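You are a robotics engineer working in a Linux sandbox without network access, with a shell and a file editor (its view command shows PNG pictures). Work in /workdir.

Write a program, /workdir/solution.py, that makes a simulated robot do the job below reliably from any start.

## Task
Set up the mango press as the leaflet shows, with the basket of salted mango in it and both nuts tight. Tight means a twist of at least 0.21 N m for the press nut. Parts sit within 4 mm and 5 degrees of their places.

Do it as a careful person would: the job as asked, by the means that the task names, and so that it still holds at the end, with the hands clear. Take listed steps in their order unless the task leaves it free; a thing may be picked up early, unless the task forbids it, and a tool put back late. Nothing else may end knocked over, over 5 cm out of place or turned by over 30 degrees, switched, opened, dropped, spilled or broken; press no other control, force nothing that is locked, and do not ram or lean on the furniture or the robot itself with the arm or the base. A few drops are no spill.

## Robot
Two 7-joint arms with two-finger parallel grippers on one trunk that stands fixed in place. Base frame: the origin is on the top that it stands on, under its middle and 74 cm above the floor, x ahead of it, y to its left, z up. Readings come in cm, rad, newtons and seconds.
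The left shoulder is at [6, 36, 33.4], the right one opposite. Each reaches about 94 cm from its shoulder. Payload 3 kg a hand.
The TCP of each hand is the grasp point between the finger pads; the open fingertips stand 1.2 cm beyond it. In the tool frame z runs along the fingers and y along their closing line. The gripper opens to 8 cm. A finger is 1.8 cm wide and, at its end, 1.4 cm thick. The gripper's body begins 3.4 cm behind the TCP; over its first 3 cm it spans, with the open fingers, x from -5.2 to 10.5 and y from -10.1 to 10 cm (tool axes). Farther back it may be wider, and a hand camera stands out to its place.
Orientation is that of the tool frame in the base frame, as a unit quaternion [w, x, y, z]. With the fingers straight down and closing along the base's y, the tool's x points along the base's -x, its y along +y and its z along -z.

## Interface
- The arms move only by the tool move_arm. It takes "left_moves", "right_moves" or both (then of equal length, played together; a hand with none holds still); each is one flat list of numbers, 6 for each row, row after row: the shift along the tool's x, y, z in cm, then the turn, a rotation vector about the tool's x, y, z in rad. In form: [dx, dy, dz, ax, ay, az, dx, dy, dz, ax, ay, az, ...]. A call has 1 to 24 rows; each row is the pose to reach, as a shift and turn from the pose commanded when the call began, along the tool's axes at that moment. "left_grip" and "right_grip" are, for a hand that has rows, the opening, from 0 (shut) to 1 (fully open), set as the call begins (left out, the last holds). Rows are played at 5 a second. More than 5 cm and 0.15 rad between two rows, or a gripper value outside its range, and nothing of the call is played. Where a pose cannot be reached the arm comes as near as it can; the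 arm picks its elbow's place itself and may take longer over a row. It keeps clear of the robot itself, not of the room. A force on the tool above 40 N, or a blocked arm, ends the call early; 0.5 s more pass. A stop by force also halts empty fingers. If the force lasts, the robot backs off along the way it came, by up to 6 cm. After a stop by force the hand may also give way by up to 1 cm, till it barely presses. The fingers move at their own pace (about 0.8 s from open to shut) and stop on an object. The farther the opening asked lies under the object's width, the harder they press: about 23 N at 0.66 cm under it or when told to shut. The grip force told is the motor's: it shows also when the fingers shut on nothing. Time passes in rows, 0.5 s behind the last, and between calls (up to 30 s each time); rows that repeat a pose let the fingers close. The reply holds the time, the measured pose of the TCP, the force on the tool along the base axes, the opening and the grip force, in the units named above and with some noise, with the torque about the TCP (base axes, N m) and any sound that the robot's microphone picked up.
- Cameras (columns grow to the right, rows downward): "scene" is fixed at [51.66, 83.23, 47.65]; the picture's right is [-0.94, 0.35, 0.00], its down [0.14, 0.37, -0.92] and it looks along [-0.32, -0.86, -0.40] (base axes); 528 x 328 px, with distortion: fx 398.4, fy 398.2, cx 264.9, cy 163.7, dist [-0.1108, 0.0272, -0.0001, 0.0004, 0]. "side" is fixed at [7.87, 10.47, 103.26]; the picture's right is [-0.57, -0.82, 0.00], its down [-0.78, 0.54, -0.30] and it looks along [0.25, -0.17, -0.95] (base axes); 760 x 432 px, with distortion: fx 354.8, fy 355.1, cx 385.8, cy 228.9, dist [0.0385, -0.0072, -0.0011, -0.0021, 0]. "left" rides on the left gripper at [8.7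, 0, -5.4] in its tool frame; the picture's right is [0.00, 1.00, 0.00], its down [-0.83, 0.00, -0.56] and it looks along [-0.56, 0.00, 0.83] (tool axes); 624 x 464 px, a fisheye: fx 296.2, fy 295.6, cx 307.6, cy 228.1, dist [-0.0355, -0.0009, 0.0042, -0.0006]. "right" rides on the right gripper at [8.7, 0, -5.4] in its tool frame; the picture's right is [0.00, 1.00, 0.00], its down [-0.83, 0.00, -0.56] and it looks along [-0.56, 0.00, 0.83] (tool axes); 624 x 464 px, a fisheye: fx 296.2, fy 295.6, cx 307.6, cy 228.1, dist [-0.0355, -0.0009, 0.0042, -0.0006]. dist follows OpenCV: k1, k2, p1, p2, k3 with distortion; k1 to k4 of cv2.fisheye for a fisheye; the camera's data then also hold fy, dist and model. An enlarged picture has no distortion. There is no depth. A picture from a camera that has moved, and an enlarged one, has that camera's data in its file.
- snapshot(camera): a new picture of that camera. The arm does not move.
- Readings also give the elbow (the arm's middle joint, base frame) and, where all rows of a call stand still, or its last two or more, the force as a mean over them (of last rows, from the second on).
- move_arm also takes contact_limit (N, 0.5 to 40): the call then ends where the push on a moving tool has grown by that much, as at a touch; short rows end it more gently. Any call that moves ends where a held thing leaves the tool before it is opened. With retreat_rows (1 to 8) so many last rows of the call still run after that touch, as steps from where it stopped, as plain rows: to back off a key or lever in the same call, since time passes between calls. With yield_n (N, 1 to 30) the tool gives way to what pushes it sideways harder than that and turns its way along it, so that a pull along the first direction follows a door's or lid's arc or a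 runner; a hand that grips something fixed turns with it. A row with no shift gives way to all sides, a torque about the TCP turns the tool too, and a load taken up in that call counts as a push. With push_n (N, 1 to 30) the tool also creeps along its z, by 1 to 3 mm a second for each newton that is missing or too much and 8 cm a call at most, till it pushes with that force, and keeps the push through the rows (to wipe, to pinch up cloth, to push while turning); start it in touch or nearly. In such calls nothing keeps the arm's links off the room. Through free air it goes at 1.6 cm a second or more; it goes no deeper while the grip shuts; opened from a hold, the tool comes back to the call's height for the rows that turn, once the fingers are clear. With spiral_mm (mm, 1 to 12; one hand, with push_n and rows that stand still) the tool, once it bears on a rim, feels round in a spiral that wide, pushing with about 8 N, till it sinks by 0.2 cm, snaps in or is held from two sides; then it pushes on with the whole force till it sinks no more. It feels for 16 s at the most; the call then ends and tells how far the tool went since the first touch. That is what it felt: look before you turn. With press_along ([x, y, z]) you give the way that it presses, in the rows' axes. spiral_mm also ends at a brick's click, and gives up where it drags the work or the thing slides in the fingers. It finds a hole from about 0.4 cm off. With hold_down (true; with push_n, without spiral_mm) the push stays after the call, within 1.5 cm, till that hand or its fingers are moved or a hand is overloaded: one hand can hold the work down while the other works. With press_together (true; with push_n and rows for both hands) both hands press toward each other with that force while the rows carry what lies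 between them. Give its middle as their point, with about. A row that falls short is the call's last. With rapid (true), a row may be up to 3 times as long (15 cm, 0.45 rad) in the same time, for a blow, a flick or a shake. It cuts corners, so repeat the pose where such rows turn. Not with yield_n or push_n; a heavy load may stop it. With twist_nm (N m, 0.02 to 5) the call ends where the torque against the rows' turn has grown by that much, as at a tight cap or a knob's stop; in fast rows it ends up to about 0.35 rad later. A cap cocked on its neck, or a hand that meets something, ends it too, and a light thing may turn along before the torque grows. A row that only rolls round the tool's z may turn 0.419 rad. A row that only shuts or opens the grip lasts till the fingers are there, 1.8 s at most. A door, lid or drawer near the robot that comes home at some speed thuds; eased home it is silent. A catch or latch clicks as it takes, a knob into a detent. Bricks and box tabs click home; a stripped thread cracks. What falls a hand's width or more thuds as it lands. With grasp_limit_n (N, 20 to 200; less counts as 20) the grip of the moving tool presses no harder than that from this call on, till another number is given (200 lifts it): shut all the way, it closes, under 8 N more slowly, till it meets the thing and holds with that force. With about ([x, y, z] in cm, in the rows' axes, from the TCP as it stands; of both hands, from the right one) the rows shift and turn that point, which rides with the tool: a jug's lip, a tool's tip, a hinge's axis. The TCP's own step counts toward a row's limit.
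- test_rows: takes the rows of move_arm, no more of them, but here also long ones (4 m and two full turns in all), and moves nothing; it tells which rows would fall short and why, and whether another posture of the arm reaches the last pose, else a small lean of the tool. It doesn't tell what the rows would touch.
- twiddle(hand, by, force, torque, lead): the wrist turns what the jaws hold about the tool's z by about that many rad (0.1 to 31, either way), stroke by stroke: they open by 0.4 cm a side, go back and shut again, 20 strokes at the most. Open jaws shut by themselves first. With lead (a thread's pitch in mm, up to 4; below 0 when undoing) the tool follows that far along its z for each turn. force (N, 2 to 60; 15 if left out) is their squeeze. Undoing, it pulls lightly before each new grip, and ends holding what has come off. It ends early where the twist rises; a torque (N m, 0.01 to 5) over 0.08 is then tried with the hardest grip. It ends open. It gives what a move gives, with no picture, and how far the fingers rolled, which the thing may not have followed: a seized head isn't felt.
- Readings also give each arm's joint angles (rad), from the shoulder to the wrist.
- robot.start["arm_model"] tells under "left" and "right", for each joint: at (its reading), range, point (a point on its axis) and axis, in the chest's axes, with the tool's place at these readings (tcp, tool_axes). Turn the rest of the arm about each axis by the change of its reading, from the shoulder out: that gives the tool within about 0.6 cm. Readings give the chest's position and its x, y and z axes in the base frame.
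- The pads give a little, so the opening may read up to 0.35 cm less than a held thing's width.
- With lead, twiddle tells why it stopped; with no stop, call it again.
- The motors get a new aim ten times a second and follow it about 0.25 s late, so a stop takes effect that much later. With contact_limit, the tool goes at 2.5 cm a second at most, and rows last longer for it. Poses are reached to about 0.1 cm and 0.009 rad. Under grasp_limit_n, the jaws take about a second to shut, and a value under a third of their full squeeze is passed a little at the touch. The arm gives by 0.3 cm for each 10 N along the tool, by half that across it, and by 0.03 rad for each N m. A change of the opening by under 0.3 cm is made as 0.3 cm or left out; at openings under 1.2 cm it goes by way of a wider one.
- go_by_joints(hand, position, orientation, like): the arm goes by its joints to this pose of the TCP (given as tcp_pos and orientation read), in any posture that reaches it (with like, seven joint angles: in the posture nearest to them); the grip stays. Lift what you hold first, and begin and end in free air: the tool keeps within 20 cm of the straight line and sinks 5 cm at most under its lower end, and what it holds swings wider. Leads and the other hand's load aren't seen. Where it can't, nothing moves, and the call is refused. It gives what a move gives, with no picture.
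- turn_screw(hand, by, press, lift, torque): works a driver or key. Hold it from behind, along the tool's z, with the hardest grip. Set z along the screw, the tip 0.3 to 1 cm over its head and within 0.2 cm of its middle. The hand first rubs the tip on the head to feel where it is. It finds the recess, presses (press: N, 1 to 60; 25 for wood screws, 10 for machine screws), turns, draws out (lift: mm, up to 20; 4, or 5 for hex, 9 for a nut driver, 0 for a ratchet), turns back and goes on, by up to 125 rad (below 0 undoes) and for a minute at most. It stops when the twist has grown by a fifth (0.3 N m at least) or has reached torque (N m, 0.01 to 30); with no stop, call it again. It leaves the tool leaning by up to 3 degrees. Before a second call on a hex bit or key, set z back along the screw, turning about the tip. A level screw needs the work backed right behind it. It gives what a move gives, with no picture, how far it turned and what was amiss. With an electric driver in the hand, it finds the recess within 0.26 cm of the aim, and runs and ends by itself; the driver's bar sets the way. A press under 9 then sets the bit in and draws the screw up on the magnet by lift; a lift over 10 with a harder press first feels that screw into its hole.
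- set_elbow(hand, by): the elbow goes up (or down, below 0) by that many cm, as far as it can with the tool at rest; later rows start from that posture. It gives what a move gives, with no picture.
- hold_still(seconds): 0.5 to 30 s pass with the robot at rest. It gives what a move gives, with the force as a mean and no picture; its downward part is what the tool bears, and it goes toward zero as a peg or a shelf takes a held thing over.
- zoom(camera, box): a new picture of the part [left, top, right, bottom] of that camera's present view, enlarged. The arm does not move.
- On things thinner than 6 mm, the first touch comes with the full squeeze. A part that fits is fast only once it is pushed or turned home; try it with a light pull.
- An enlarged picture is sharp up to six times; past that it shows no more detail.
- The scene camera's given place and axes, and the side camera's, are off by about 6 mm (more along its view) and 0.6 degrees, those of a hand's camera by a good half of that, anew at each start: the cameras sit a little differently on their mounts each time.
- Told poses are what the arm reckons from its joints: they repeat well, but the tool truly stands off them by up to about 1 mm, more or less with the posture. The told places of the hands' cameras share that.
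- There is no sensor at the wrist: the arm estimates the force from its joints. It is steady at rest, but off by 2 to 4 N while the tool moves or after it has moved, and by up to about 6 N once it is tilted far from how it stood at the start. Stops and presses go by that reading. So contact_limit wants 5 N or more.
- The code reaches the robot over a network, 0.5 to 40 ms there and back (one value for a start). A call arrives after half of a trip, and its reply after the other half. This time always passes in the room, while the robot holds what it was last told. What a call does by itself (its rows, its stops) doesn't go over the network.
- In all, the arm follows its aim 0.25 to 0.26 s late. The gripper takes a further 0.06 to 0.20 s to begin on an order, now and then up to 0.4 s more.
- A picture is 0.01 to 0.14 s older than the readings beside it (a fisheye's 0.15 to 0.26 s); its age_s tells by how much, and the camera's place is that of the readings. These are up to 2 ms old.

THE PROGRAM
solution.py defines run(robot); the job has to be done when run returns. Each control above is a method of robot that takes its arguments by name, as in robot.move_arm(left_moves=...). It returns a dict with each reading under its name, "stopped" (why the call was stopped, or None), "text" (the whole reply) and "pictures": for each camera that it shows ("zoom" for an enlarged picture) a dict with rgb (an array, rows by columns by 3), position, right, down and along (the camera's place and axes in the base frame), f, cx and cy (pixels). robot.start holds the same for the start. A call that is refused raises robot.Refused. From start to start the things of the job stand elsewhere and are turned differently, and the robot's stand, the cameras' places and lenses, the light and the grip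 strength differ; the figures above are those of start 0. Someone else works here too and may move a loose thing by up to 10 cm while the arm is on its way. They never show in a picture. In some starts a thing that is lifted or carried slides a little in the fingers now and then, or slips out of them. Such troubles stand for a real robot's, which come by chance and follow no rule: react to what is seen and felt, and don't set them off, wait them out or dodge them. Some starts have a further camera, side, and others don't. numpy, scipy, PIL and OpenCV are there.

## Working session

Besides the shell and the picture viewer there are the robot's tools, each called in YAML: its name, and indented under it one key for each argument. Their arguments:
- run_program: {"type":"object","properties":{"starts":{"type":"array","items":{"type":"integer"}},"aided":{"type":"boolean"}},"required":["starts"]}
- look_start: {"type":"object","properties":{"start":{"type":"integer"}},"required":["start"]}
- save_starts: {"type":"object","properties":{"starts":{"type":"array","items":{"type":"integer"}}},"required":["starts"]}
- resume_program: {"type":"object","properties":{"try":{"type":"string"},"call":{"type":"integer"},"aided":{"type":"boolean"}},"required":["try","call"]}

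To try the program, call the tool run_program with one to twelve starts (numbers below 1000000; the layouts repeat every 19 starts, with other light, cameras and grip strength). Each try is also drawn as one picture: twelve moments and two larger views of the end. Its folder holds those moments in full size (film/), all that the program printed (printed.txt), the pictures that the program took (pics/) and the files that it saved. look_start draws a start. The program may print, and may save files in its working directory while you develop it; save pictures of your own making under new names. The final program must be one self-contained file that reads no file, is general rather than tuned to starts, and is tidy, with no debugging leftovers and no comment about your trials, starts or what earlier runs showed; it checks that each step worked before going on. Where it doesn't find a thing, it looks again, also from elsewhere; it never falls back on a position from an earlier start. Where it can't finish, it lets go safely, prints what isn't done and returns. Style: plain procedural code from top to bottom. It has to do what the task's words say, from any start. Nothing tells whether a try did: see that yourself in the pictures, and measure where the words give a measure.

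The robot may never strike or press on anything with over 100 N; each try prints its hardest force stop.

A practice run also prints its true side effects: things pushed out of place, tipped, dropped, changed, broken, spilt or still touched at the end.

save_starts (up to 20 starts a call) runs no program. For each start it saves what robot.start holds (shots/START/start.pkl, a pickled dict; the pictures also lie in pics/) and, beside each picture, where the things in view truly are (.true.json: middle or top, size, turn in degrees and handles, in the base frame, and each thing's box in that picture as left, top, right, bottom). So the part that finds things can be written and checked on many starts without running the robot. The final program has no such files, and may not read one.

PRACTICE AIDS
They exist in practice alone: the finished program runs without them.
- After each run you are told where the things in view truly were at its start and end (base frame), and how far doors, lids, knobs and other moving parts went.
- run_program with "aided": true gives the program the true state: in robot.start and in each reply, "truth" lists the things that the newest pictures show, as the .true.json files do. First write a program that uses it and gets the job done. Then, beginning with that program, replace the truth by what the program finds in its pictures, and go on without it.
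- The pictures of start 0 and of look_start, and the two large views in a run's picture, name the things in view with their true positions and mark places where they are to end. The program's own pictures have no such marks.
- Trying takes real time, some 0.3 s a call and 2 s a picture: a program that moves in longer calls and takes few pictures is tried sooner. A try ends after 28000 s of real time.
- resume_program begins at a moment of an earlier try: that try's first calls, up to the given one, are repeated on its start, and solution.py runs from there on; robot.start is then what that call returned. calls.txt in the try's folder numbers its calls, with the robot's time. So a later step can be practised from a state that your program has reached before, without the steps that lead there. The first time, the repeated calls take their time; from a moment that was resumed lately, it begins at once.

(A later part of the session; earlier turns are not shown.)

View /workdir/m.png

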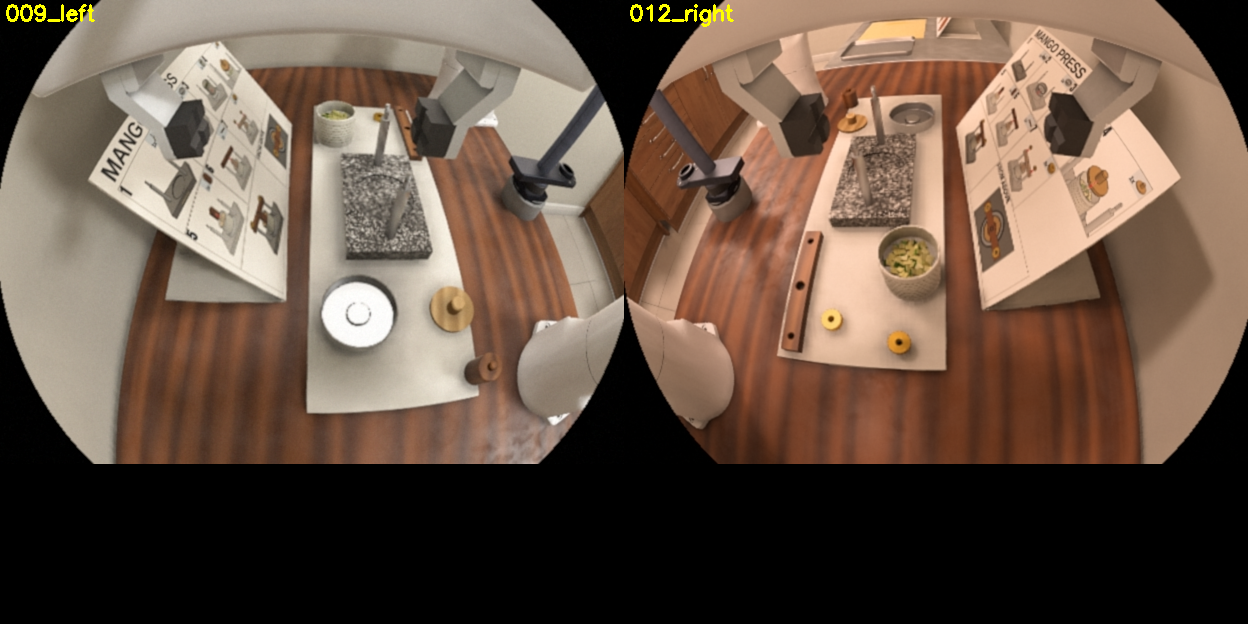

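```bash
cd /workdir && wc -l src/*.py && cat src/a_head.py && cat src/c_vision.py
```

```text
  167 src/a_head.py
  122 src/aided_job.py
   52 src/aided_survey.py
  326 src/b_arm.py
  381 src/c_vision.py
  384 src/d_job.py
   25 src/t_check.py
   35 src/t_curve.py
   24 src/t_elbow.py
   17 src/t_elbow2.py
   24 src/t_flip.py
   37 src/t_lay.py
    8 src/t_lift.py
   21 src/t_park.py
   27 src/t_reach.py
   16 src/t_rim.py
   18 src/t_rim2.py
   20 src/t_twist.py
   26 src/t_weak.py
   70 src/z_dev.py
 1800 total
"""Sets up the mango press: dish, basket, plate, block, bar, then both nuts tight.

Lengths are in cm, angles in rad, poses are 4 x 4 matrices in the base frame.
A part's frame lies in the middle of its foot, with z up.
"""
from itertools import product
from types import SimpleNamespace as Record

import cv2
import numpy as np
from scipy.spatial.transform import Rotation

DEG = np.pi / 180
HANDS = ("left", "right")
SIDE = {"left": 1, "right": -1}
SHOULDER = {"left": np.array([6.0, 36.0, 33.4]), "right": np.array([6.0, -36.0, 33.4])}
WRIST = 20.7
ROWS = 24
FLIP = np.diag([-1.0, 1.0, -1.0, 1.0])

BOARD_TOP = 0.8
POST = 7.8
POST_TOP = 16.5
PITCH_MM = 1.25
NUT_SEAT = 15.4
# The twist asked of the wrist: the 0.21 N m of a tight nut, and a margin for the reading's noise.
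TIGHT_NM = 0.24

# A shape is a list of tiers: (x, y, size, bottom, top). The size is a radius or a
# pair of half lengths.
SHAPES = {
    "board": [(0, 0, (12.0, 33.0), 0, 0.8)],
    "bed": [(0, 0, (6.6, 10.8), 0.05, 2.6)]
    + [(0, y, *tier) for y in (-POST, POST) for tier in ((0.8, 2.6, 12.97), (0.4, 12.97, 15.6))],
    "dish": [(0, 0, 5.2, 0.25, 2.57)],
    "basket": [(0, 0, 4.0, 0.05, 6.95)],
    "plate": [(0, 0, 3.6, 0.12, 0.8), (0, 0, 1.1, 0.8, 2.82)],
    "block": [(0, 0, 2.0, 0.05, 4.36), (0, 0, 0.6, 4.4, 5.25)],
    "bar": [(0, 0, (9.8, 1.4), 0, 1.6)],
    "nut": [(0, 0, 1.47, 0.4, 1.38), (0, 0, 0.88, 0.04, 0.35)],
    "upturned nut": [(0, 0, 1.5, 0.08, 0.92), (0, 0, 0.88, 1.05, 1.36)],
}

# Further edges on top faces: (x, y, size, z).
MARKS = {
    "dish": [(0, 0, 5.0, 2.6)],
    "basket": [(0, 0, 3.75, 7.0)],
    "plate": [(0, 0, 0.9, 3.0)],
    "block": [(0, 0, 0.4, 5.4)],
    "bar": [(-POST, 0, 0.55, 1.6), (0, 0, 0.7, 1.6), (POST, 0, 0.55, 1.6)],
    "nut": [(0, 0, 0.42, 1.38), (0, 0, 0.5, 0.04)],
    "upturned nut": [(0, 0, 0.5, 1.36)],
}

# The colour seen from above: the ranges of its hue (degrees from red) and its saturation.
GREY, BROWN, BRASS = ((-180, 180), (0, 0.18)), ((15, 54), (0.14, 2)), ((66, 100), (0.2, 2))
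TINTS = {"board": GREY, "bed": GREY, "dish": GREY, "basket": ((72, 150), (0.2, 2)),
         "plate": ((52, 71), (0.24, 2)), "block": BROWN, "bar": BROWN, "nut": BRASS, "upturned nut": BRASS}

# How each part is taken and set down.
#   grip: height of the grasp point over its foot
#   width: of the part between the pads
#   offsets: of its middle from the grasp point, along the tool's x and y
#   leans, yaw_step: the leans of the hand and the step between its yaws at the pick, in degrees
#   yaws: of the hand at the press, in degrees
#   entry, seat: height of its foot where it meets the press and where it comes to rest
PARTS = {
    "dish": Record(height=2.6, grip=2.1, width=0.3, offsets=[(0, 5.1), (0, -5.1)],
                   leans=(0,), yaw_step=15, yaws=(-105, -90, -75, 75, 90, 105), entry=3.4, seat=2.9),
    "basket": Record(height=7.0, grip=6.5, width=0.3, offsets=[(0, 3.88), (0, -3.88)],
                     leans=(0,), yaw_step=15, yaws=(-105, -90, -75, 75, 90, 105), entry=4.6, seat=3.3),
    "plate": Record(height=3.0, grip=2.5, width=2.2, offsets=[(0, 0)],
                    leans=(0, -10, 10, -20, 20), yaw_step=15, yaws=(-130, -50, 50, 130), entry=10.3, seat=8.5),
    "block": Record(height=5.4, grip=3.6, width=4.0, offsets=[(0, 0)],
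                    leans=(0, -12, 12, -24, 24), yaw_step=15, yaws=(-130, -50, 50, 130), entry=11.5, seat=9.3),
    "bar": Record(height=1.6, grip=1.4, width=2.8, offsets=[(x, 0) for x in (0, -3, 3, -5.5, 5.5, -8, 8)],
                  leans=(0, -8, 8, -14, 14), yaw_step=180, yaws=(-90, 90), entry=POST_TOP, seat=13.8),
    "nut": Record(height=1.4, grip=1.35, width=2.9, offsets=[(0, 0)],
                  leans=range(-30, 21, 10), yaw_step=5, yaws=range(-180, 180, 30), entry=POST_TOP, seat=16.1),
}

# How a part that lies on its side is stood up: the hand's yaw to its axis, its first and its last lean.
RIGHTINGS = {"block": [(0, 42, -20), (180, 20, -42)],
             "nut": [(0, 16, -16), (0, 32, 0), (180, 16, -16), (180, 0, -32)]}


class Trouble(Exception):
    """A step cannot be finished."""


# ---------------------------------------------------------------- geometry

def frame(x=0.0, y=0.0, z=0.0, yaw=0.0):
    c, s = np.cos(yaw), np.sin(yaw)
    return np.array([[c, -s, 0, x], [s, c, 0, y], [0, 0, 1, z], [0, 0, 0, 1]])


def nudge(shift_and_turn):
    pose = frame(*shift_and_turn[:3])
    pose[:3, :3] = Rotation.from_rotvec(shift_and_turn[3:]).as_matrix()
    return pose


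def pitch(angle):
    return nudge([0, 0, 0, 0, angle, 0])


def inverse(pose):
    return np.linalg.inv(pose)


def apply(pose, points):
    return points @ pose[:3, :3].T + pose[:3, 3]


def turn_of(pose):
    return Rotation.from_matrix(pose[:3, :3]).as_rotvec()


def yaw_of(pose):
    return np.arctan2(pose[1, 0], pose[0, 0])


def tilt_of(pose):
    return np.arccos(min(1.0, abs(pose[2, 2])))


def on_its_side(pose):
    return tilt_of(pose) > 60 * DEG


def wrap(angle):
    return (angle + np.pi) % (2 * np.pi) - np.pi


def apart(a, b):
    """Level distance between two poses."""
    return np.linalg.norm(a[:2, 3] - b[:2, 3])


def at_height(pose, z):
    return frame(z=z - pose[2, 3]) @ pose


def drawn_back(pose, z):
    """The tool's pose, moved along its own axis to that height."""
    return pose @ frame(z=(z - pose[2, 3]) / pose[2, 2])


def outline(size, spacing):
    """Points round a circle or a rectangle, and their outward normals."""
    if np.isscalar(size):
        count = 4 * max(3, round(np.pi * size / 2 / spacing))
        angles = (np.arange(count) + 0.5) * 2 * np.pi / count
        normals = np.stack([np.cos(angles), np.sin(angles), 0 * angles], -1)
        return size * normals, normals
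    points, normals = [], []
    for axis in (0, 1):
        count = max(3, round(2 * size[1 - axis] / spacing))
        for sign in (-1, 1):
            normal = sign * np.eye(3)[axis]
            for along in ((np.arange(count) + 0.5) * 2 / count - 1) * size[1 - axis]:
                points.append(size[axis] * normal + along * np.eye(3)[1 - axis])
                normals.append(normal)
    return np.array(points), np.array(normals)


# ---------------------------------------------------------------- seeing

SURE = 0.35


def look(job, hand):
    call(job, "hold_still", seconds=0.5)
    picture = call(job, "snapshot", camera=hand)["pictures"][hand]
    return make_view(picture, job.mount[hand], tool(job, hand), opening(job, hand))


def make_view(picture, mount, tool_pose, width):
    told = np.eye(4)
    told[:3] = np.column_stack([picture[key] for key in ("right", "down", "along", "position")])
    image = cv2.GaussianBlur(picture["rgb"].astype(np.float32), (0, 0), 0.6)
    slope = [cv2.Sobel(image, -1, *axis) / 8 for axis in ((1, 0), (0, 1))]
    busy = np.sqrt((slope[0] ** 2 + slope[1] ** 2).mean(-1)) / (image.mean(-1) + 25)
    hand = [(0, 0, (2.6, 10.2), -12.0, -3.4)]
    for sign in (-1, 1):
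        hand += [(0, sign * (width / 2 + 0.7), (0.9, 0.7), -0.7, 1.2),
                 (0, sign * (width / 2 + 1.7), (1.1, 1.2), -3.4, -0.6)]
    return Record(lens=picture, image=image, busy=busy, eye=told @ mount, tool=tool_pose, hand=hand)


def project(view, points):
    x, y, z = np.moveaxis(apply(inverse(view.eye), points), -1, 0)
    lens, off_axis = view.lens, np.hypot(x, y) + 1e-9
    angle = np.arctan2(off_axis, z)
    scale = angle * np.polyval([*lens["dist"][::-1], 1], np.minimum(angle, 1.3) ** 2) / off_axis
    return np.stack([lens["cx"] + lens["f"] * x * scale, lens["cy"] + lens["fy"] * y * scale], -1)


def sample(image, pixels):
    pixels = pixels.astype(np.float32)
    return cv2.remap(image, pixels[..., 0], pixels[..., 1], cv2.INTER_LINEAR, borderMode=cv2.BORDER_REPLICATE)


def behind(points, eye, tiers, pose, margin):
    """Which of the points this shape hides from the eye."""
    start = apply(inverse(pose), points)
    ray = apply(inverse(pose), eye[:3, 3]) - start + 1e-9
    hidden = np.zeros(start.shape[:-1], bool)
    for x, y, size, bottom, top in tiers:
        half = np.r_[np.broadcast_to(size, 2), (top - bottom) / 2] + margin
        offset = start - [x, y, (top + bottom) / 2]
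        crossings = (-offset - half * np.sign(ray)) / ray, (-offset + half * np.sign(ray)) / ray
        first, last = np.maximum(crossings[0].max(-1), 0), np.minimum(crossings[1].min(-1), 1)
        hit = first < last
        if np.isscalar(size):
            nearest = -(offset * ray)[..., :2].sum(-1) / (ray[..., :2] ** 2).sum(-1)
            closest = offset + np.clip(nearest, first, last)[..., None] * ray
            hit &= np.linalg.norm(closest[..., :2], axis=-1) < half[0]
        hidden |= hit
    return hidden


def in_sight(view, points, screens):
    """Which of the points the picture shows; screens are the things that may hide them."""
    pixels, lens = project(view, points), view.lens
    height, width = view.image.shape[:2]
    shown = ((pixels > 4) & (pixels < [width - 5, height - 5])).all(-1)
    shown &= np.linalg.norm(pixels - [width / 2, height / 2], axis=-1) < 0.485 * width
    shown &= ~behind(points, view.eye, view.hand, view.tool, 0.1)
    for name, pose in screens:
        shown &= ~behind(points, view.eye, SHAPES[name], pose, 0.15)
    return shown


def edges(view, name, pose):
    """Points on the edges that this part turns to the camera, and their directions."""
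    camera = apply(inverse(pose), view.eye[:3, 3])
    spacing = np.clip(np.linalg.norm(camera) / 60, 0.15, 0.6)
    points, directions = [], []
    rings = list(MARKS.get(name, []))
    for x, y, size, bottom, top in SHAPES[name]:
        rings += [(x, y, size, bottom), (x, y, size, top)]
        across = camera[:2] - [x, y]
        if np.isscalar(size) and np.linalg.norm(across) > 1.2 * size:
            heights = np.arange(bottom + spacing, top - spacing / 2, spacing)
            for sign in (-1, 1):
                angle = np.arctan2(across[1], across[0]) + sign * np.arccos(size / np.linalg.norm(across))
                points += [(x + size * np.cos(angle), y + size * np.sin(angle), z) for z in heights]
                directions += [(0, 0, 1)] * len(heights)
    for x, y, size, z in rings:
        ring, normals = outline(size, spacing)
        points += list(ring + [x, y, z])
        directions += list(np.cross([0, 0, 1], normals))
    points, directions = np.array(points), np.array(directions)
    shown = ~behind(apply(pose, points), view.eye, SHAPES[name], pose, -0.02)
    return points[shown], directions[shown]


def edge_marks(view, name, pose_at, guess, screens, reach):
    """Looks across each edge of the model for edges in the picture.

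    Gives their offsets in pixels, their strengths, and how the offsets change with the
    numbers that set the pose.
    """
    pose = pose_at(guess)
    points, directions = edges(view, name, pose)
    shown = in_sight(view, apply(pose, points), screens)
    points, directions = points[shown], directions[shown]
    if not shown.any():
        return np.zeros((0, 5)), np.zeros((0, 5)), np.zeros((0, len(guess)))
    pixels = project(view, apply(pose, points))
    along = project(view, apply(pose, points + 0.01 * directions)) - pixels
    along /= np.linalg.norm(along, axis=1, keepdims=True) + 1e-9
    across = along[:, ::-1] * [1, -1]
    slopes = np.stack([((project(view, apply(pose_at(guess + step), points)) - pixels) * across).sum(1)
                       for step in 1e-4 * np.eye(len(guess))], -1) / 1e-4
    offsets = np.arange(-reach - 7, reach + 7.1, 0.5)
    lines = pixels[:, None] + offsets[:, None] * across[:, None]
    colours = np.mean([sample(view.image, lines + step * along[:, None]) for step in (-1.2, 0, 1.2)], 0)
    change = np.sqrt(((colours[:, 2:] - colours[:, :-2]) ** 2).mean(-1))
    contrast = change / (colours[:, 1:-1].mean(-1) + 25)
    # A true outline is plain on one side at least, which the granite's specks are not.
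    busy = cv2.blur(sample(view.busy, lines[:, 1:-1]), (7, 1))
    clutter = np.minimum(busy[:, 3:-23], busy[:, 23:-3])
    before, here, after = change[:, 12:-14], change[:, 13:-13], change[:, 14:-12]
    contrast = contrast[:, 13:-13] * ((here > before) & (here >= after))
    strengths = contrast ** 2 / (contrast ** 2 + 0.02 ** 2 + (2 * clutter) ** 2)
    places = offsets[14:-14] + 0.25 * (after - before) / np.maximum(2 * here - before - after, 1e-6)
    best = np.argsort(-strengths, axis=1)[:, :5]
    return np.take_along_axis(places, best, 1), np.take_along_axis(strengths, best, 1), slopes


def agreement(places, strengths, expected, blur):
    return strengths * np.exp(-0.5 * ((places - expected[..., None]) / blur) ** 2)


def fit(sights, spread, reach=8, search=True):
    """The numbers, each about 0 within its spread, that lay the models on the pictures.

    A sight is (view, name, pose as a function of the numbers, screens). Also gives the
    share of the edges that was found and how many points were in sight.
    """
    spread = np.asarray(spread, float)
    guess = np.zeros(len(spread))
    for reach, blurs in ((reach, np.geomspace(2.5 if search else reach / 2, 1, 8)), (4, (1.0, 0.8, 0.7, 0.7))):
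        marks = [edge_marks(view, name, pose_at, guess, screens, reach) for view, name, pose_at, screens in sights]
        places, strengths, slopes = (np.concatenate(column) for column in zip(*marks))
        if len(places) < 12:
            return guess, 0.0, len(places)
        steps = np.zeros((1, len(spread)))
        if search:
            steps = np.random.default_rng(0).normal(size=(600, len(spread))) * spread
            steps[0] = 0
            merit = agreement(places, strengths, steps @ slopes.T, 1.5).max(-1).mean(-1)
            steps, search = steps[np.argsort(-merit)[:12]], False
        for blur in blurs:
            weights = agreement(places, strengths, steps @ slopes.T, blur) ** 2
            normal = np.einsum("sn,ni,nj->sij", weights.max(-1), slopes, slopes) + np.diag(spread ** -2)
            targets = (weights * places).sum(-1) / (weights.sum(-1) + 1e-12)
            pull = (weights.max(-1) * targets) @ slopes - guess / spread ** 2
            steps = np.linalg.solve(normal, pull[..., None])[..., 0]
        support = agreement(places, strengths, steps @ slopes.T, 0.8).max(-1).mean(-1)
        best = np.argmax(support - 0.002 * (((guess + steps) / spread) ** 2).sum(-1))
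        guess = guess + steps[best]
    return guess, support[best], len(places)


def refine(view, name, pose, screens, spread, reach=8):
    """The part's pose, free by that spread in each of its six ways, and the fit's support."""
    spread = np.maximum(spread, 1e-5)
    change, support, _ = fit([(view, name, lambda change: pose @ nudge(change), screens)], spread, reach)
    return pose @ nudge(change), support


def tinted(view, pixels, name):
    """Which of the pixels have the look of this thing's top face."""
    red, green, blue = np.moveaxis(np.log(sample(view.image, pixels) + 8), -1, 0)
    hue, saturation = np.arctan2(green - blue, red - green) / DEG, np.hypot(green - blue, red - green)
    (h0, h1), (s0, s1) = TINTS[name]
    fits = (h0 <= hue) & (hue <= h1) & (s0 <= saturation) & (saturation <= s1)
    if name == "bed":
        fits &= sample(cv2.medianBlur(view.busy, 5), pixels) > 0.02
    return fits


def top_face(name):
    _, _, size, _, top = SHAPES[name][0]
    return np.vstack([outline(share * np.asarray(size)[()], 0.2)[0] for share in (0.55, 0.85)]) + [0, 0, top]


def scan(view, name, foot, yaws, area, screens, count):
    """The likeliest poses of a thing that stands at this height, by its top face seen from above.

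    The area is (x from, x to, y from, y to).
    """
    _, _, size, _, top = SHAPES[name][0]
    cell = 0.2 if np.min(size) < 6 else 0.5
    xs, ys = np.arange(*area[:2], cell), np.arange(*area[2:], cell)
    grid = np.stack(np.broadcast_arrays(xs[:, None], ys, foot + top), -1)
    shown = in_sight(view, grid, screens).astype(np.float32)
    pixels = project(view, grid)
    image = sample(cv2.GaussianBlur(view.image, (0, 0), 4 * cell), pixels)
    dx, dy = (cv2.Sobel(image, -1, *axis) / 8 for axis in ((0, 1), (1, 0)))
    power = (dx ** 2 + dy ** 2).mean(-1) + (0.025 * (image.mean(-1) + 25)) ** 2
    layers = [(dx ** 2 - dy ** 2).mean(-1) / power, (2 * dx * dy).mean(-1) / power, 1, tinted(view, pixels, name)]
    layers = [(layer * shown).astype(np.float32) for layer in layers]
    rings = [(0, 0, size)] + [mark[:3] for mark in MARKS.get(name, []) if abs(mark[3] - top) < 0.1]
    half = int(np.linalg.norm(size) / cell) + 2
    best, best_yaw = np.zeros(shown.shape), np.zeros(shown.shape)
    for yaw in yaws:
        kernels = np.zeros((5, 2 * half + 1, 2 * half + 1), np.float32)
        for x, y, ring in rings:
            points, normals = outline(ring, cell / 2)
            nx, ny, _ = apply(frame(yaw=yaw), normals).T
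            cells = tuple(np.rint(apply(frame(yaw=yaw), points + [x, y, 0])[:, :2].T / cell + half).astype(int))
            for kernel, weight in zip(kernels, (nx ** 2 - ny ** 2, 2 * nx * ny, 1)):
                np.add.at(kernel, cells, weight / np.sqrt(len(points)))
        face = apply(frame(yaw=yaw), top_face(name))
        np.add.at(kernels[3], tuple(np.rint(face[:, :2].T / cell + half).astype(int)), 1 / len(face))
        kernels[:3] /= kernels[2].sum()
        a, b, seen, tint = (cv2.filter2D(layer, -1, kernel, borderType=cv2.BORDER_CONSTANT)
                            for layer, kernel in zip(layers, kernels))
        score = (a + b) / np.maximum(seen, 0.7) * (0.3 + 0.7 * np.minimum(1, tint / np.maximum(seen, 0.5)))
        best, best_yaw = np.maximum(best, score), np.where(score > best, yaw, best_yaw)
    peaks = np.argwhere((best == cv2.dilate(best, np.ones((9, 9)))) & (best > 0.1))
    peaks = sorted(map(tuple, peaks), key=lambda peak: -best[peak])[:count]
    return [(frame(xs[i], ys[j], foot, best_yaw[i, j]), best[i, j]) for i, j in peaks]


def merit(view, name, pose, screens, support):
    """How sure it is that the thing stands there: by its edges, its colour and its dark holes."""
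    face = apply(pose, top_face(name))
    shown, pixels = in_sight(view, face, screens), project(view, face)[None]
    share = (tinted(view, pixels, name)[0] & shown).sum() / max(shown.sum(), 0.5 * len(face))
    sure = support * min(1, 0.2 + share * (2 if name == "basket" else 1))
    if name in ("bar", "nut", "upturned nut") and not on_its_side(pose):
        holes = apply(pose, np.array([(x, y, z) for x, y, _, z in MARKS[name] if z > 1]))
        red = view.image[..., 0]
        dark = sample(red, project(view, holes)[None]) < 0.8 * np.median(sample(red, pixels))
        sure *= 0.3 + 0.7 * dark.mean()
    return sure


def standing(job):
    """The press and all that is on it."""
    return [("bed", job.bed)] + [(name, job.bed @ pose) for name, pose in job.built]


def tipped(view, name, pose, way, tilt):
    """A level part tipped that way by that angle, and still where this view shows it."""
    _, _, size, bottom, top = SHAPES[name][0]
    guess = pose @ frame(yaw=way) @ pitch(tilt) @ frame(yaw=0 if np.isscalar(size) else -way)
    guess[2, 3] += pose[2, 3] - apply(guess, outline(size, 0.5)[0])[:, 2].min()
    old = apply(pose, np.array([0, 0, top])) - view.eye[:3, 3]
    new = apply(guess, np.array([0, 0, top - (top - bottom) * (1 - np.cos(tilt)) / 2])) - view.eye[:3, 3]
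    return frame(*(old * new[2] / old[2] - new)) @ guess


def locate(job, view, name, guess, screens, spread):
    """Lays the model of a loose part on the picture, near the guess. Gives its pose and merit.

    A part that has fallen may be upside down, lie on its side or lean on its neighbour.
    """
    size = SHAPES[name][0][2]
    x, y, _ = np.abs(apply(inverse(job.board), guess[:3, 3]))
    ground = BOARD_TOP if x < 12.5 and y < 33.5 else 0
    turn = 0 if np.isscalar(size) else spread / 12
    reach = round(np.clip(2.5 * spread * view.lens["f"] / np.linalg.norm(view.eye[:3, 3] - guess[:3, 3]), 5, 18))
    if tilt_of(guess) < 2 * DEG:
        level = frame(*guess[:2, 3], ground, yaw_of(guess))
        hits = []
        for shape in (name, "upturned nut") if name == job.lifted == "nut" else (name,):
            pose, support = refine(view, shape, level, screens, [spread, spread, 0.03, 0, 0, turn], reach)
            hits.append((pose, merit(view, shape, pose, screens, support)))
        return max(hits, key=lambda hit: hit[1])
    if on_its_side(guess):
        pose, spreads = at_height(guess, ground + size), np.array([0.03, spread, spread, 0.1, 0, 0])
    else:
        pose, spreads = guess, np.array([spread, spread, 0.2, 0.07, 0.07, turn])
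    for scale in (1, 0.4):
        pose, support = refine(view, name, pose, screens, scale * spreads, reach)
    rests = abs(apply(pose, outline(size, 0.5)[0])[:, 2].min() - ground) < 0.6
    return pose, rests * (merit(view, name, pose, screens, support) - (0 if name == "nut" else 0.08))


def find(job, view, name, screens):
    """Searches the work area for a part. Gives poses and merits, the best first."""
    def judged(guess):
        pose, sure = locate(job, view, name, guess, screens, 0.35)
        ray = view.eye[:3, 3] - pose[:3, 3]
        return pose, sure * min(1, ray[2] / np.linalg.norm(ray) / 0.7) ** 2

    x, y = job.board[:2, 3]
    yaws = np.arange(0, 180, 4) * DEG if name == "bar" else [0]
    guesses = scan(view, name, BOARD_TOP, yaws, (x - 25, x + 19, y - 46, y + 46), screens, 6)
    found = sorted((judged(guess) for guess, _ in guesses), key=lambda hit: -hit[1])
    if found and found[0][1] < 0.5:
        tips = [(way, 13) for way in range(0, 360, 45) if name != "nut"]
        if name == job.lifted and name in RIGHTINGS:
            tips += [(way, 90) for way in range(0, 360, 20)]
        found += [judged(tipped(view, name, pose, way * DEG, tilt * DEG))
                  for pose, sure in found[:2] for way, tilt in tips if sure > 0.12 or tilt == 90]
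    return sorted(found, key=lambda hit: -hit[1])


def calibrate(views, bed, board):
    """Finds how the camera sits on the hand from its views of the bed and the board.

    The numbers are six for the camera, three each for the bed and the board, and three
    for the arm's own error in each view.
    """
    def pose_at(index, base, first):
        def pose(t):
            eye, (x, y, yaw) = views[index].eye, t[first:first + 3]
            arm = frame(*t[12 + 3 * index:15 + 3 * index])
            return eye @ inverse(eye @ nudge(t[:6])) @ arm @ base @ frame(x, y, 0, yaw)
        return pose

    sights = [(view, "bed", pose_at(i, bed, 6), []) for i, view in enumerate(views)]
    sights += [(view, "board", pose_at(i, board, 9), [("bed", bed)]) for i, view in enumerate(views)]
    spread = [0.25, 0.25, 0.6] + [0.006] * 3 + [0.5, 0.5, 0.02] * 2 + [0.02] * 3 * len(views)
    t, support, _ = fit(sights, spread, 18, search=False)
    return nudge(t[:6]), bed @ frame(t[6], t[7], 0, t[8]), board @ frame(t[9], t[10], 0, t[11]), support


def find_base(views, name):
    """Finds the board or the bare bed in these views, or gives None."""
    foot, step = (0, 2) if name == "board" else (BOARD_TOP, 5)
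    best, most = None, SURE
    for view in views:
        for guess, _ in scan(view, name, foot, np.arange(-20, 21, step) * DEG, (0, 65, -60, 60), [], 3):
            fits = [refine(each, name, guess, [], [0.7, 0.7, 0.03, 0, 0, 0.03], 14) for each in views]
            sure = np.mean([merit(each, name, pose, [], support) for each, (pose, support) in zip(views, fits)])
            if sure > most:
                best, most = at_height(fits[0][0], foot), sure
    return best


def fit_press(job, view, guess, screens, spread):
    """Lays the model of the press as built so far on the picture. Gives the bed's pose and the support."""
    base = at_height(guess, BOARD_TOP)
    pieces = [("bed", np.eye(4))] + job.built
    sights = [(view, name, lambda t, piece=piece: base @ frame(*t) @ piece,
               screens + [(kind, base @ pose) for kind, pose in pieces if pose is not piece])
              for name, piece in pieces]
    t, support, _ = fit(sights, [spread, spread, 0.06, spread / 20], 8 if spread < 0.3 else 18)
    return base @ frame(*t), support


def track_press(job, view, screens):
    """Notes where the press stands now. Tells whether it could be made out."""
    bed, support = fit_press(job, view, job.bed, screens, 0.15)
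    if support < 0.45:
        x, y = job.bed[:2, 3]
        yaws = yaw_of(job.bed) + np.arange(-30, 31, 5) * DEG
        for guess, _ in scan(view, "bed", BOARD_TOP, yaws, (x - 15, x + 15, y - 20, y + 20), screens, 3):
            rough, _ = fit_press(job, view, guess, screens, 0.7)
            elsewhere, better = fit_press(job, view, rough, screens, 0.15)
            if better > max(support + 0.03, 0.42):
                bed, support = elsewhere, better
    if support > SURE:
        job.bed = bed
    return support > SURE


def see_held(view, name, hold):
    """How the part lies in the fingers, and the fit's support."""
    def held(t):
        return nudge(t) @ hold

    spread = [0.15, 0.08, 0.3, 0.004] + ([0.02, 0.03] if name == "bar" else [0.008, 1e-5])
    t, support, _ = fit([(view, name, lambda t: view.tool @ held(t), [])], spread, 18)
    return held(t), support


def is_upturned(view, hold):
    """Whether the held nut shows the boss on its underside."""
    return see_held(view, "upturned nut", hold)[1] > see_held(view, "nut", hold)[1] - 0.03


def shows_seated(job, view, name, seat):
    """Whether the picture shows the part on its seat on the press."""
    if not track_press(job, view, [(name, job.bed @ seat)]):
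        return False
    pose, support = refine(view, name, job.bed @ seat, standing(job), [0.1, 0.1, 0.3, 0.02, 0.02, 0.01], 14)
    error = inverse(job.bed @ seat) @ pose
    return support > 0.42 and apart(error, np.eye(4)) < 0.4 and error[2, 3] < 0.45 and tilt_of(error) < 5 * DEG
```

```bash
cd /workdir && cat ds.py t_tilt.py t_base.py t_col.py sub.py rep.sh mk.sh; ls runs | tail -30
```

```text
import pickle,glob,os,cv2,numpy as np
def src(*names):
    g={}
    exec(compile(''.join(open(f'/workdir/src/{n}.py').read() for n in names),'src','exec'),g)
    return g
def load(run):
    L=pickle.load(open(f'{run}/log.pkl','rb'))
    files=sorted([f for f in glob.glob(f'{run}/pics/*.png') if not os.path.basename(f).startswith('000')],key=lambda f:int(os.path.basename(f).split('_')[0]))
    for l,f in zip(L,files):
        assert l['hand'] in f,(f,l['tag'])
        l['file']=f; l['run']=os.path.basename(run)
    return L
def pic(l):
    return dict(l['pic'],rgb=cv2.imread(l['file'])[:,:,::-1].copy())
def overlay(view,px,n=460,pad=14,label='',colors=None):
    lo=px.min(0)-pad; hi=px.max(0)+pad; c=(lo+hi)/2; s=n/max(hi-lo)
    M=np.array([[-s,0,n/2+s*c[0]],[0,-s,n/2+s*c[1]]])
    im=cv2.warpAffine(np.ascontiguousarray(view.lens['rgb'][:,:,::-1]),M,(n,n),flags=cv2.INTER_CUBIC)
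    for i,p in enumerate(px):
        q=M@[p[0],p[1],1]; cv2.circle(im,(int(q[0]*16),int(q[1]*16)),18,(0,255,0) if colors is None else colors[i],-1,cv2.LINE_AA,4)
    cv2.putText(im,label,(4,16),0,0.5,(0,255,255),1,cv2.LINE_AA)
    return im
def sheet(ims,n,name='m.png'):
    ims=list(ims)
    while len(ims)%n: ims.append(np.zeros_like(ims[0]))
    cv2.imwrite(name,np.vstack([np.hstack(ims[i:i+n]) for i in range(0,len(ims),n)]))
import sys,ds,numpy as np,cv2,time
g=ds.src('a_head','b_arm','c_vision'); globals().update(g)
name=sys.argv[1]; ims=[]
for a in sys.argv[2:]:
  run,idx=a.split(':'); L=ds.load('runs/'+run)
  for i in idx.split(','):
    l=L[int(i)-1]; v=make_view(ds.pic(l),l['mount'],l['tool'],l['opening'])
    job=Record(board=l['board'],bed=l['bed'],built=l['built'],lifted=name)
    T=[(p,t) for n,p,t in l['T'] if n==name]; t0=time.time()
    hits=sorted(find(job,v,name,standing(job)),key=lambda h:-h[1])
    mid=lambda p:apply(p,np.array([0,0,PARTS[name].height/2]))
    print(i,l['tag'],f'{time.time()-t0:.1f}s',[(np.round(mid(p),1).tolist(),round(tilt_of(p)/DEG),round(np.arctan2(p[1,2],p[0,2])/DEG),round(float(s),2)) for p,s in hits[:2]],'true',[(np.round(p[:3,3]+[0,0,PARTS[name].height/2],1).tolist(),t) for p,t in T])
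    if hits:
        p=hits[0][0]; ims.append(ds.overlay(v,project(v,apply(p,edges(v,name,p)[0])),n=340,label=i))
ds.sheet(ims[:8],4)
from t_cal import *
exec(open('src/d_job.py').read()[open('src/d_job.py').read().index('def take_stock'):open('src/d_job.py').read().index('def search')],take_stock_g:=find.__globals__); take_stock=take_stock_g['take_stock']
M=pickle.load(open('mounts.pkl','rb'))
for r in RUNS:
    S=[l for l in load('runs/'+r) if l['tag']=='survey']; t0=time.time()
    Vs=[make_view(pic(l),np.eye(4),l['tool'],l['opening']) for l in S]; bed=truth(S[0],'bed')[0]
    b=[find_base(Vs,n) for n in('board','bed')]
    Vs=[make_view(pic(l),M.get((r,l['hand']),np.eye(4)),l['tool'],l['opening']) for l in S]
    job=Record(bed=bed,board=at_height(bed,0),built=[]); ok=take_stock(job,Vs)
    print(r,[None if p is None else round(apart(p,bed),1).item() for p in b],ok,[round(min(apart(p,q) for l in S for q in truth(l,n)),1).item() for n,p in job.loose],round(time.time()-t0,1))
from t_ov import *
PAINT={'nut':(.95,1.38),'plate':(2.6,.8),'block':(1.3,4.4),'bar':((6.,.9),1.6),'dish':(3.,.3),'basket':(1.5,5.),'bed':((5.5,9.5),2.6),'board':((11,32),.8),'table':((14,35),0.)}
R={}
for r in RUNS:
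  for l in load('runs/'+r):
    if (r,l['hand']) not in M or not l['tag'].endswith(('survey','calib','_above','_hover')): continue
    v=V(l); T=[(n,p) for n,p,t in l['T']]
    if not truth(l,'bed'): continue
    b=at_height(truth(l,'bed')[0],0)
    def col(n,p):
        pts=apply(p,outline(PAINT[n][0],.3)[0]+[0,0,PAINT[n][1]]); ok=in_sight(v,pts,[s for s in T if s[1] is not p])
        if ok.sum()<8: return None
        return np.median(sample(v.image,project(v,pts[ok])[None])[0],0)+8
    w=col('board',b)
    if w is None: continue
    for n,p in T+[('table',b),('board',b)]:
        c=col(n,p)
        if c is None: continue
        d=c/w
        R.setdefault(n,[]).append([np.degrees(np.arctan2(-np.log(c[2]/c[1]),np.log(c[0]/c[1]))),np.hypot(np.log(c[2]/c[1]),np.log(c[0]/c[1]))])
for n,a in R.items():
    a=np.array(a); print(n,len(a))
    for k,t in enumerate(['hue','sat']): print('    ',t,np.percentile(a[:,k],[0,2,10,50,90,98,100]).round(2))
def sub(p,*pairs):
    s=open(p).read()
    for a,b in pairs:
        assert s.count(a)==1,(p,a,s.count(a))
        s=s.replace(a,b)
    open(p,'w').write(s)
def func(p,name,new):
    import re
    s=open(p).read(); m=re.search(r'^def %s\(.*?(?=^\S|\Z)'%name,s.replace('\ndef ','\ndef '),re.S|re.M)
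    i=s.index('def %s('%name); m=re.search(r'\n\n\n(?=\S)|\Z',s[i:]); j=i+m.start()
    open(p,'w').write(s[:i]+new.strip('\n')+(s[j:] if s[j:] else '\n'))
#!/bin/bash
for d in runs/$1*; do python3 - $d <<'P'
import sys,re
t=open(sys.argv[1]+'/log.txt').read(); out=[]; tw=''; y0=None; g=None; fresh=True
for l in t.split('\n'):
    if ' grip ' in l and not g: g=l.split()[3]
    if 'PLAN nut' in l: fresh=True
    if '] twiddle' in l:
        m=re.search(r"'torque': (\S+)\} (\S+) (\d+) (.*?) \[(.*?)\]",l); tw+=('F' if float(m[1])>.35 else '')+f"{float(m[2]):.0f}"+('R' if 'twist' in m[4] else '' if m[4]=='None' else '?'+m[4][:30])+' '
    if 'seated nut' in l:
        m=re.search(r'yaw (-?\d+)',l)
        if m and fresh: y0=int(m[1]); fresh=False; tw+='| '
        elif m: tw+=f"<{(y0-int(m[1])+180)%360-180}> "
    if re.search('SOUND|ELBOW|CHAOS',l) or ('  stop' in l and 'changed by as much' not in l): out.append(re.sub(r'stopped in row \d+|; the commanded.*?(?=\[)|\(the readings.*?(?=\[)',' ',l)[:150])
print(sys.argv[1][5:],'grip',g,tw); [print('   ',o) for o in out]
P
done
#!/bin/bash
# mk.sh dev | final
cd /workdir; cat src/a_head.py src/b_arm.py src/c_vision.py src/d_job.py > solution.py
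[ "$1" = dev ] && cat src/z_dev.py >> solution.py
python3 -c "import solution" && rm -rf __pycache__ && wc -l solution.py
032_start57
032_start59
032_start60
032_start62
032_start69
032_start73
033_start69
034_start69
035_start41
036_start69
037_start69
038_start60
038_start62
038_start73
039_start60
040_start60
041_start60
042_start60
043_start60
044_start60
045_start60
046_start60
047_start75
047_start76
047_start77
047_start78
047_start79
047_start80
047_start81
047_start82
```

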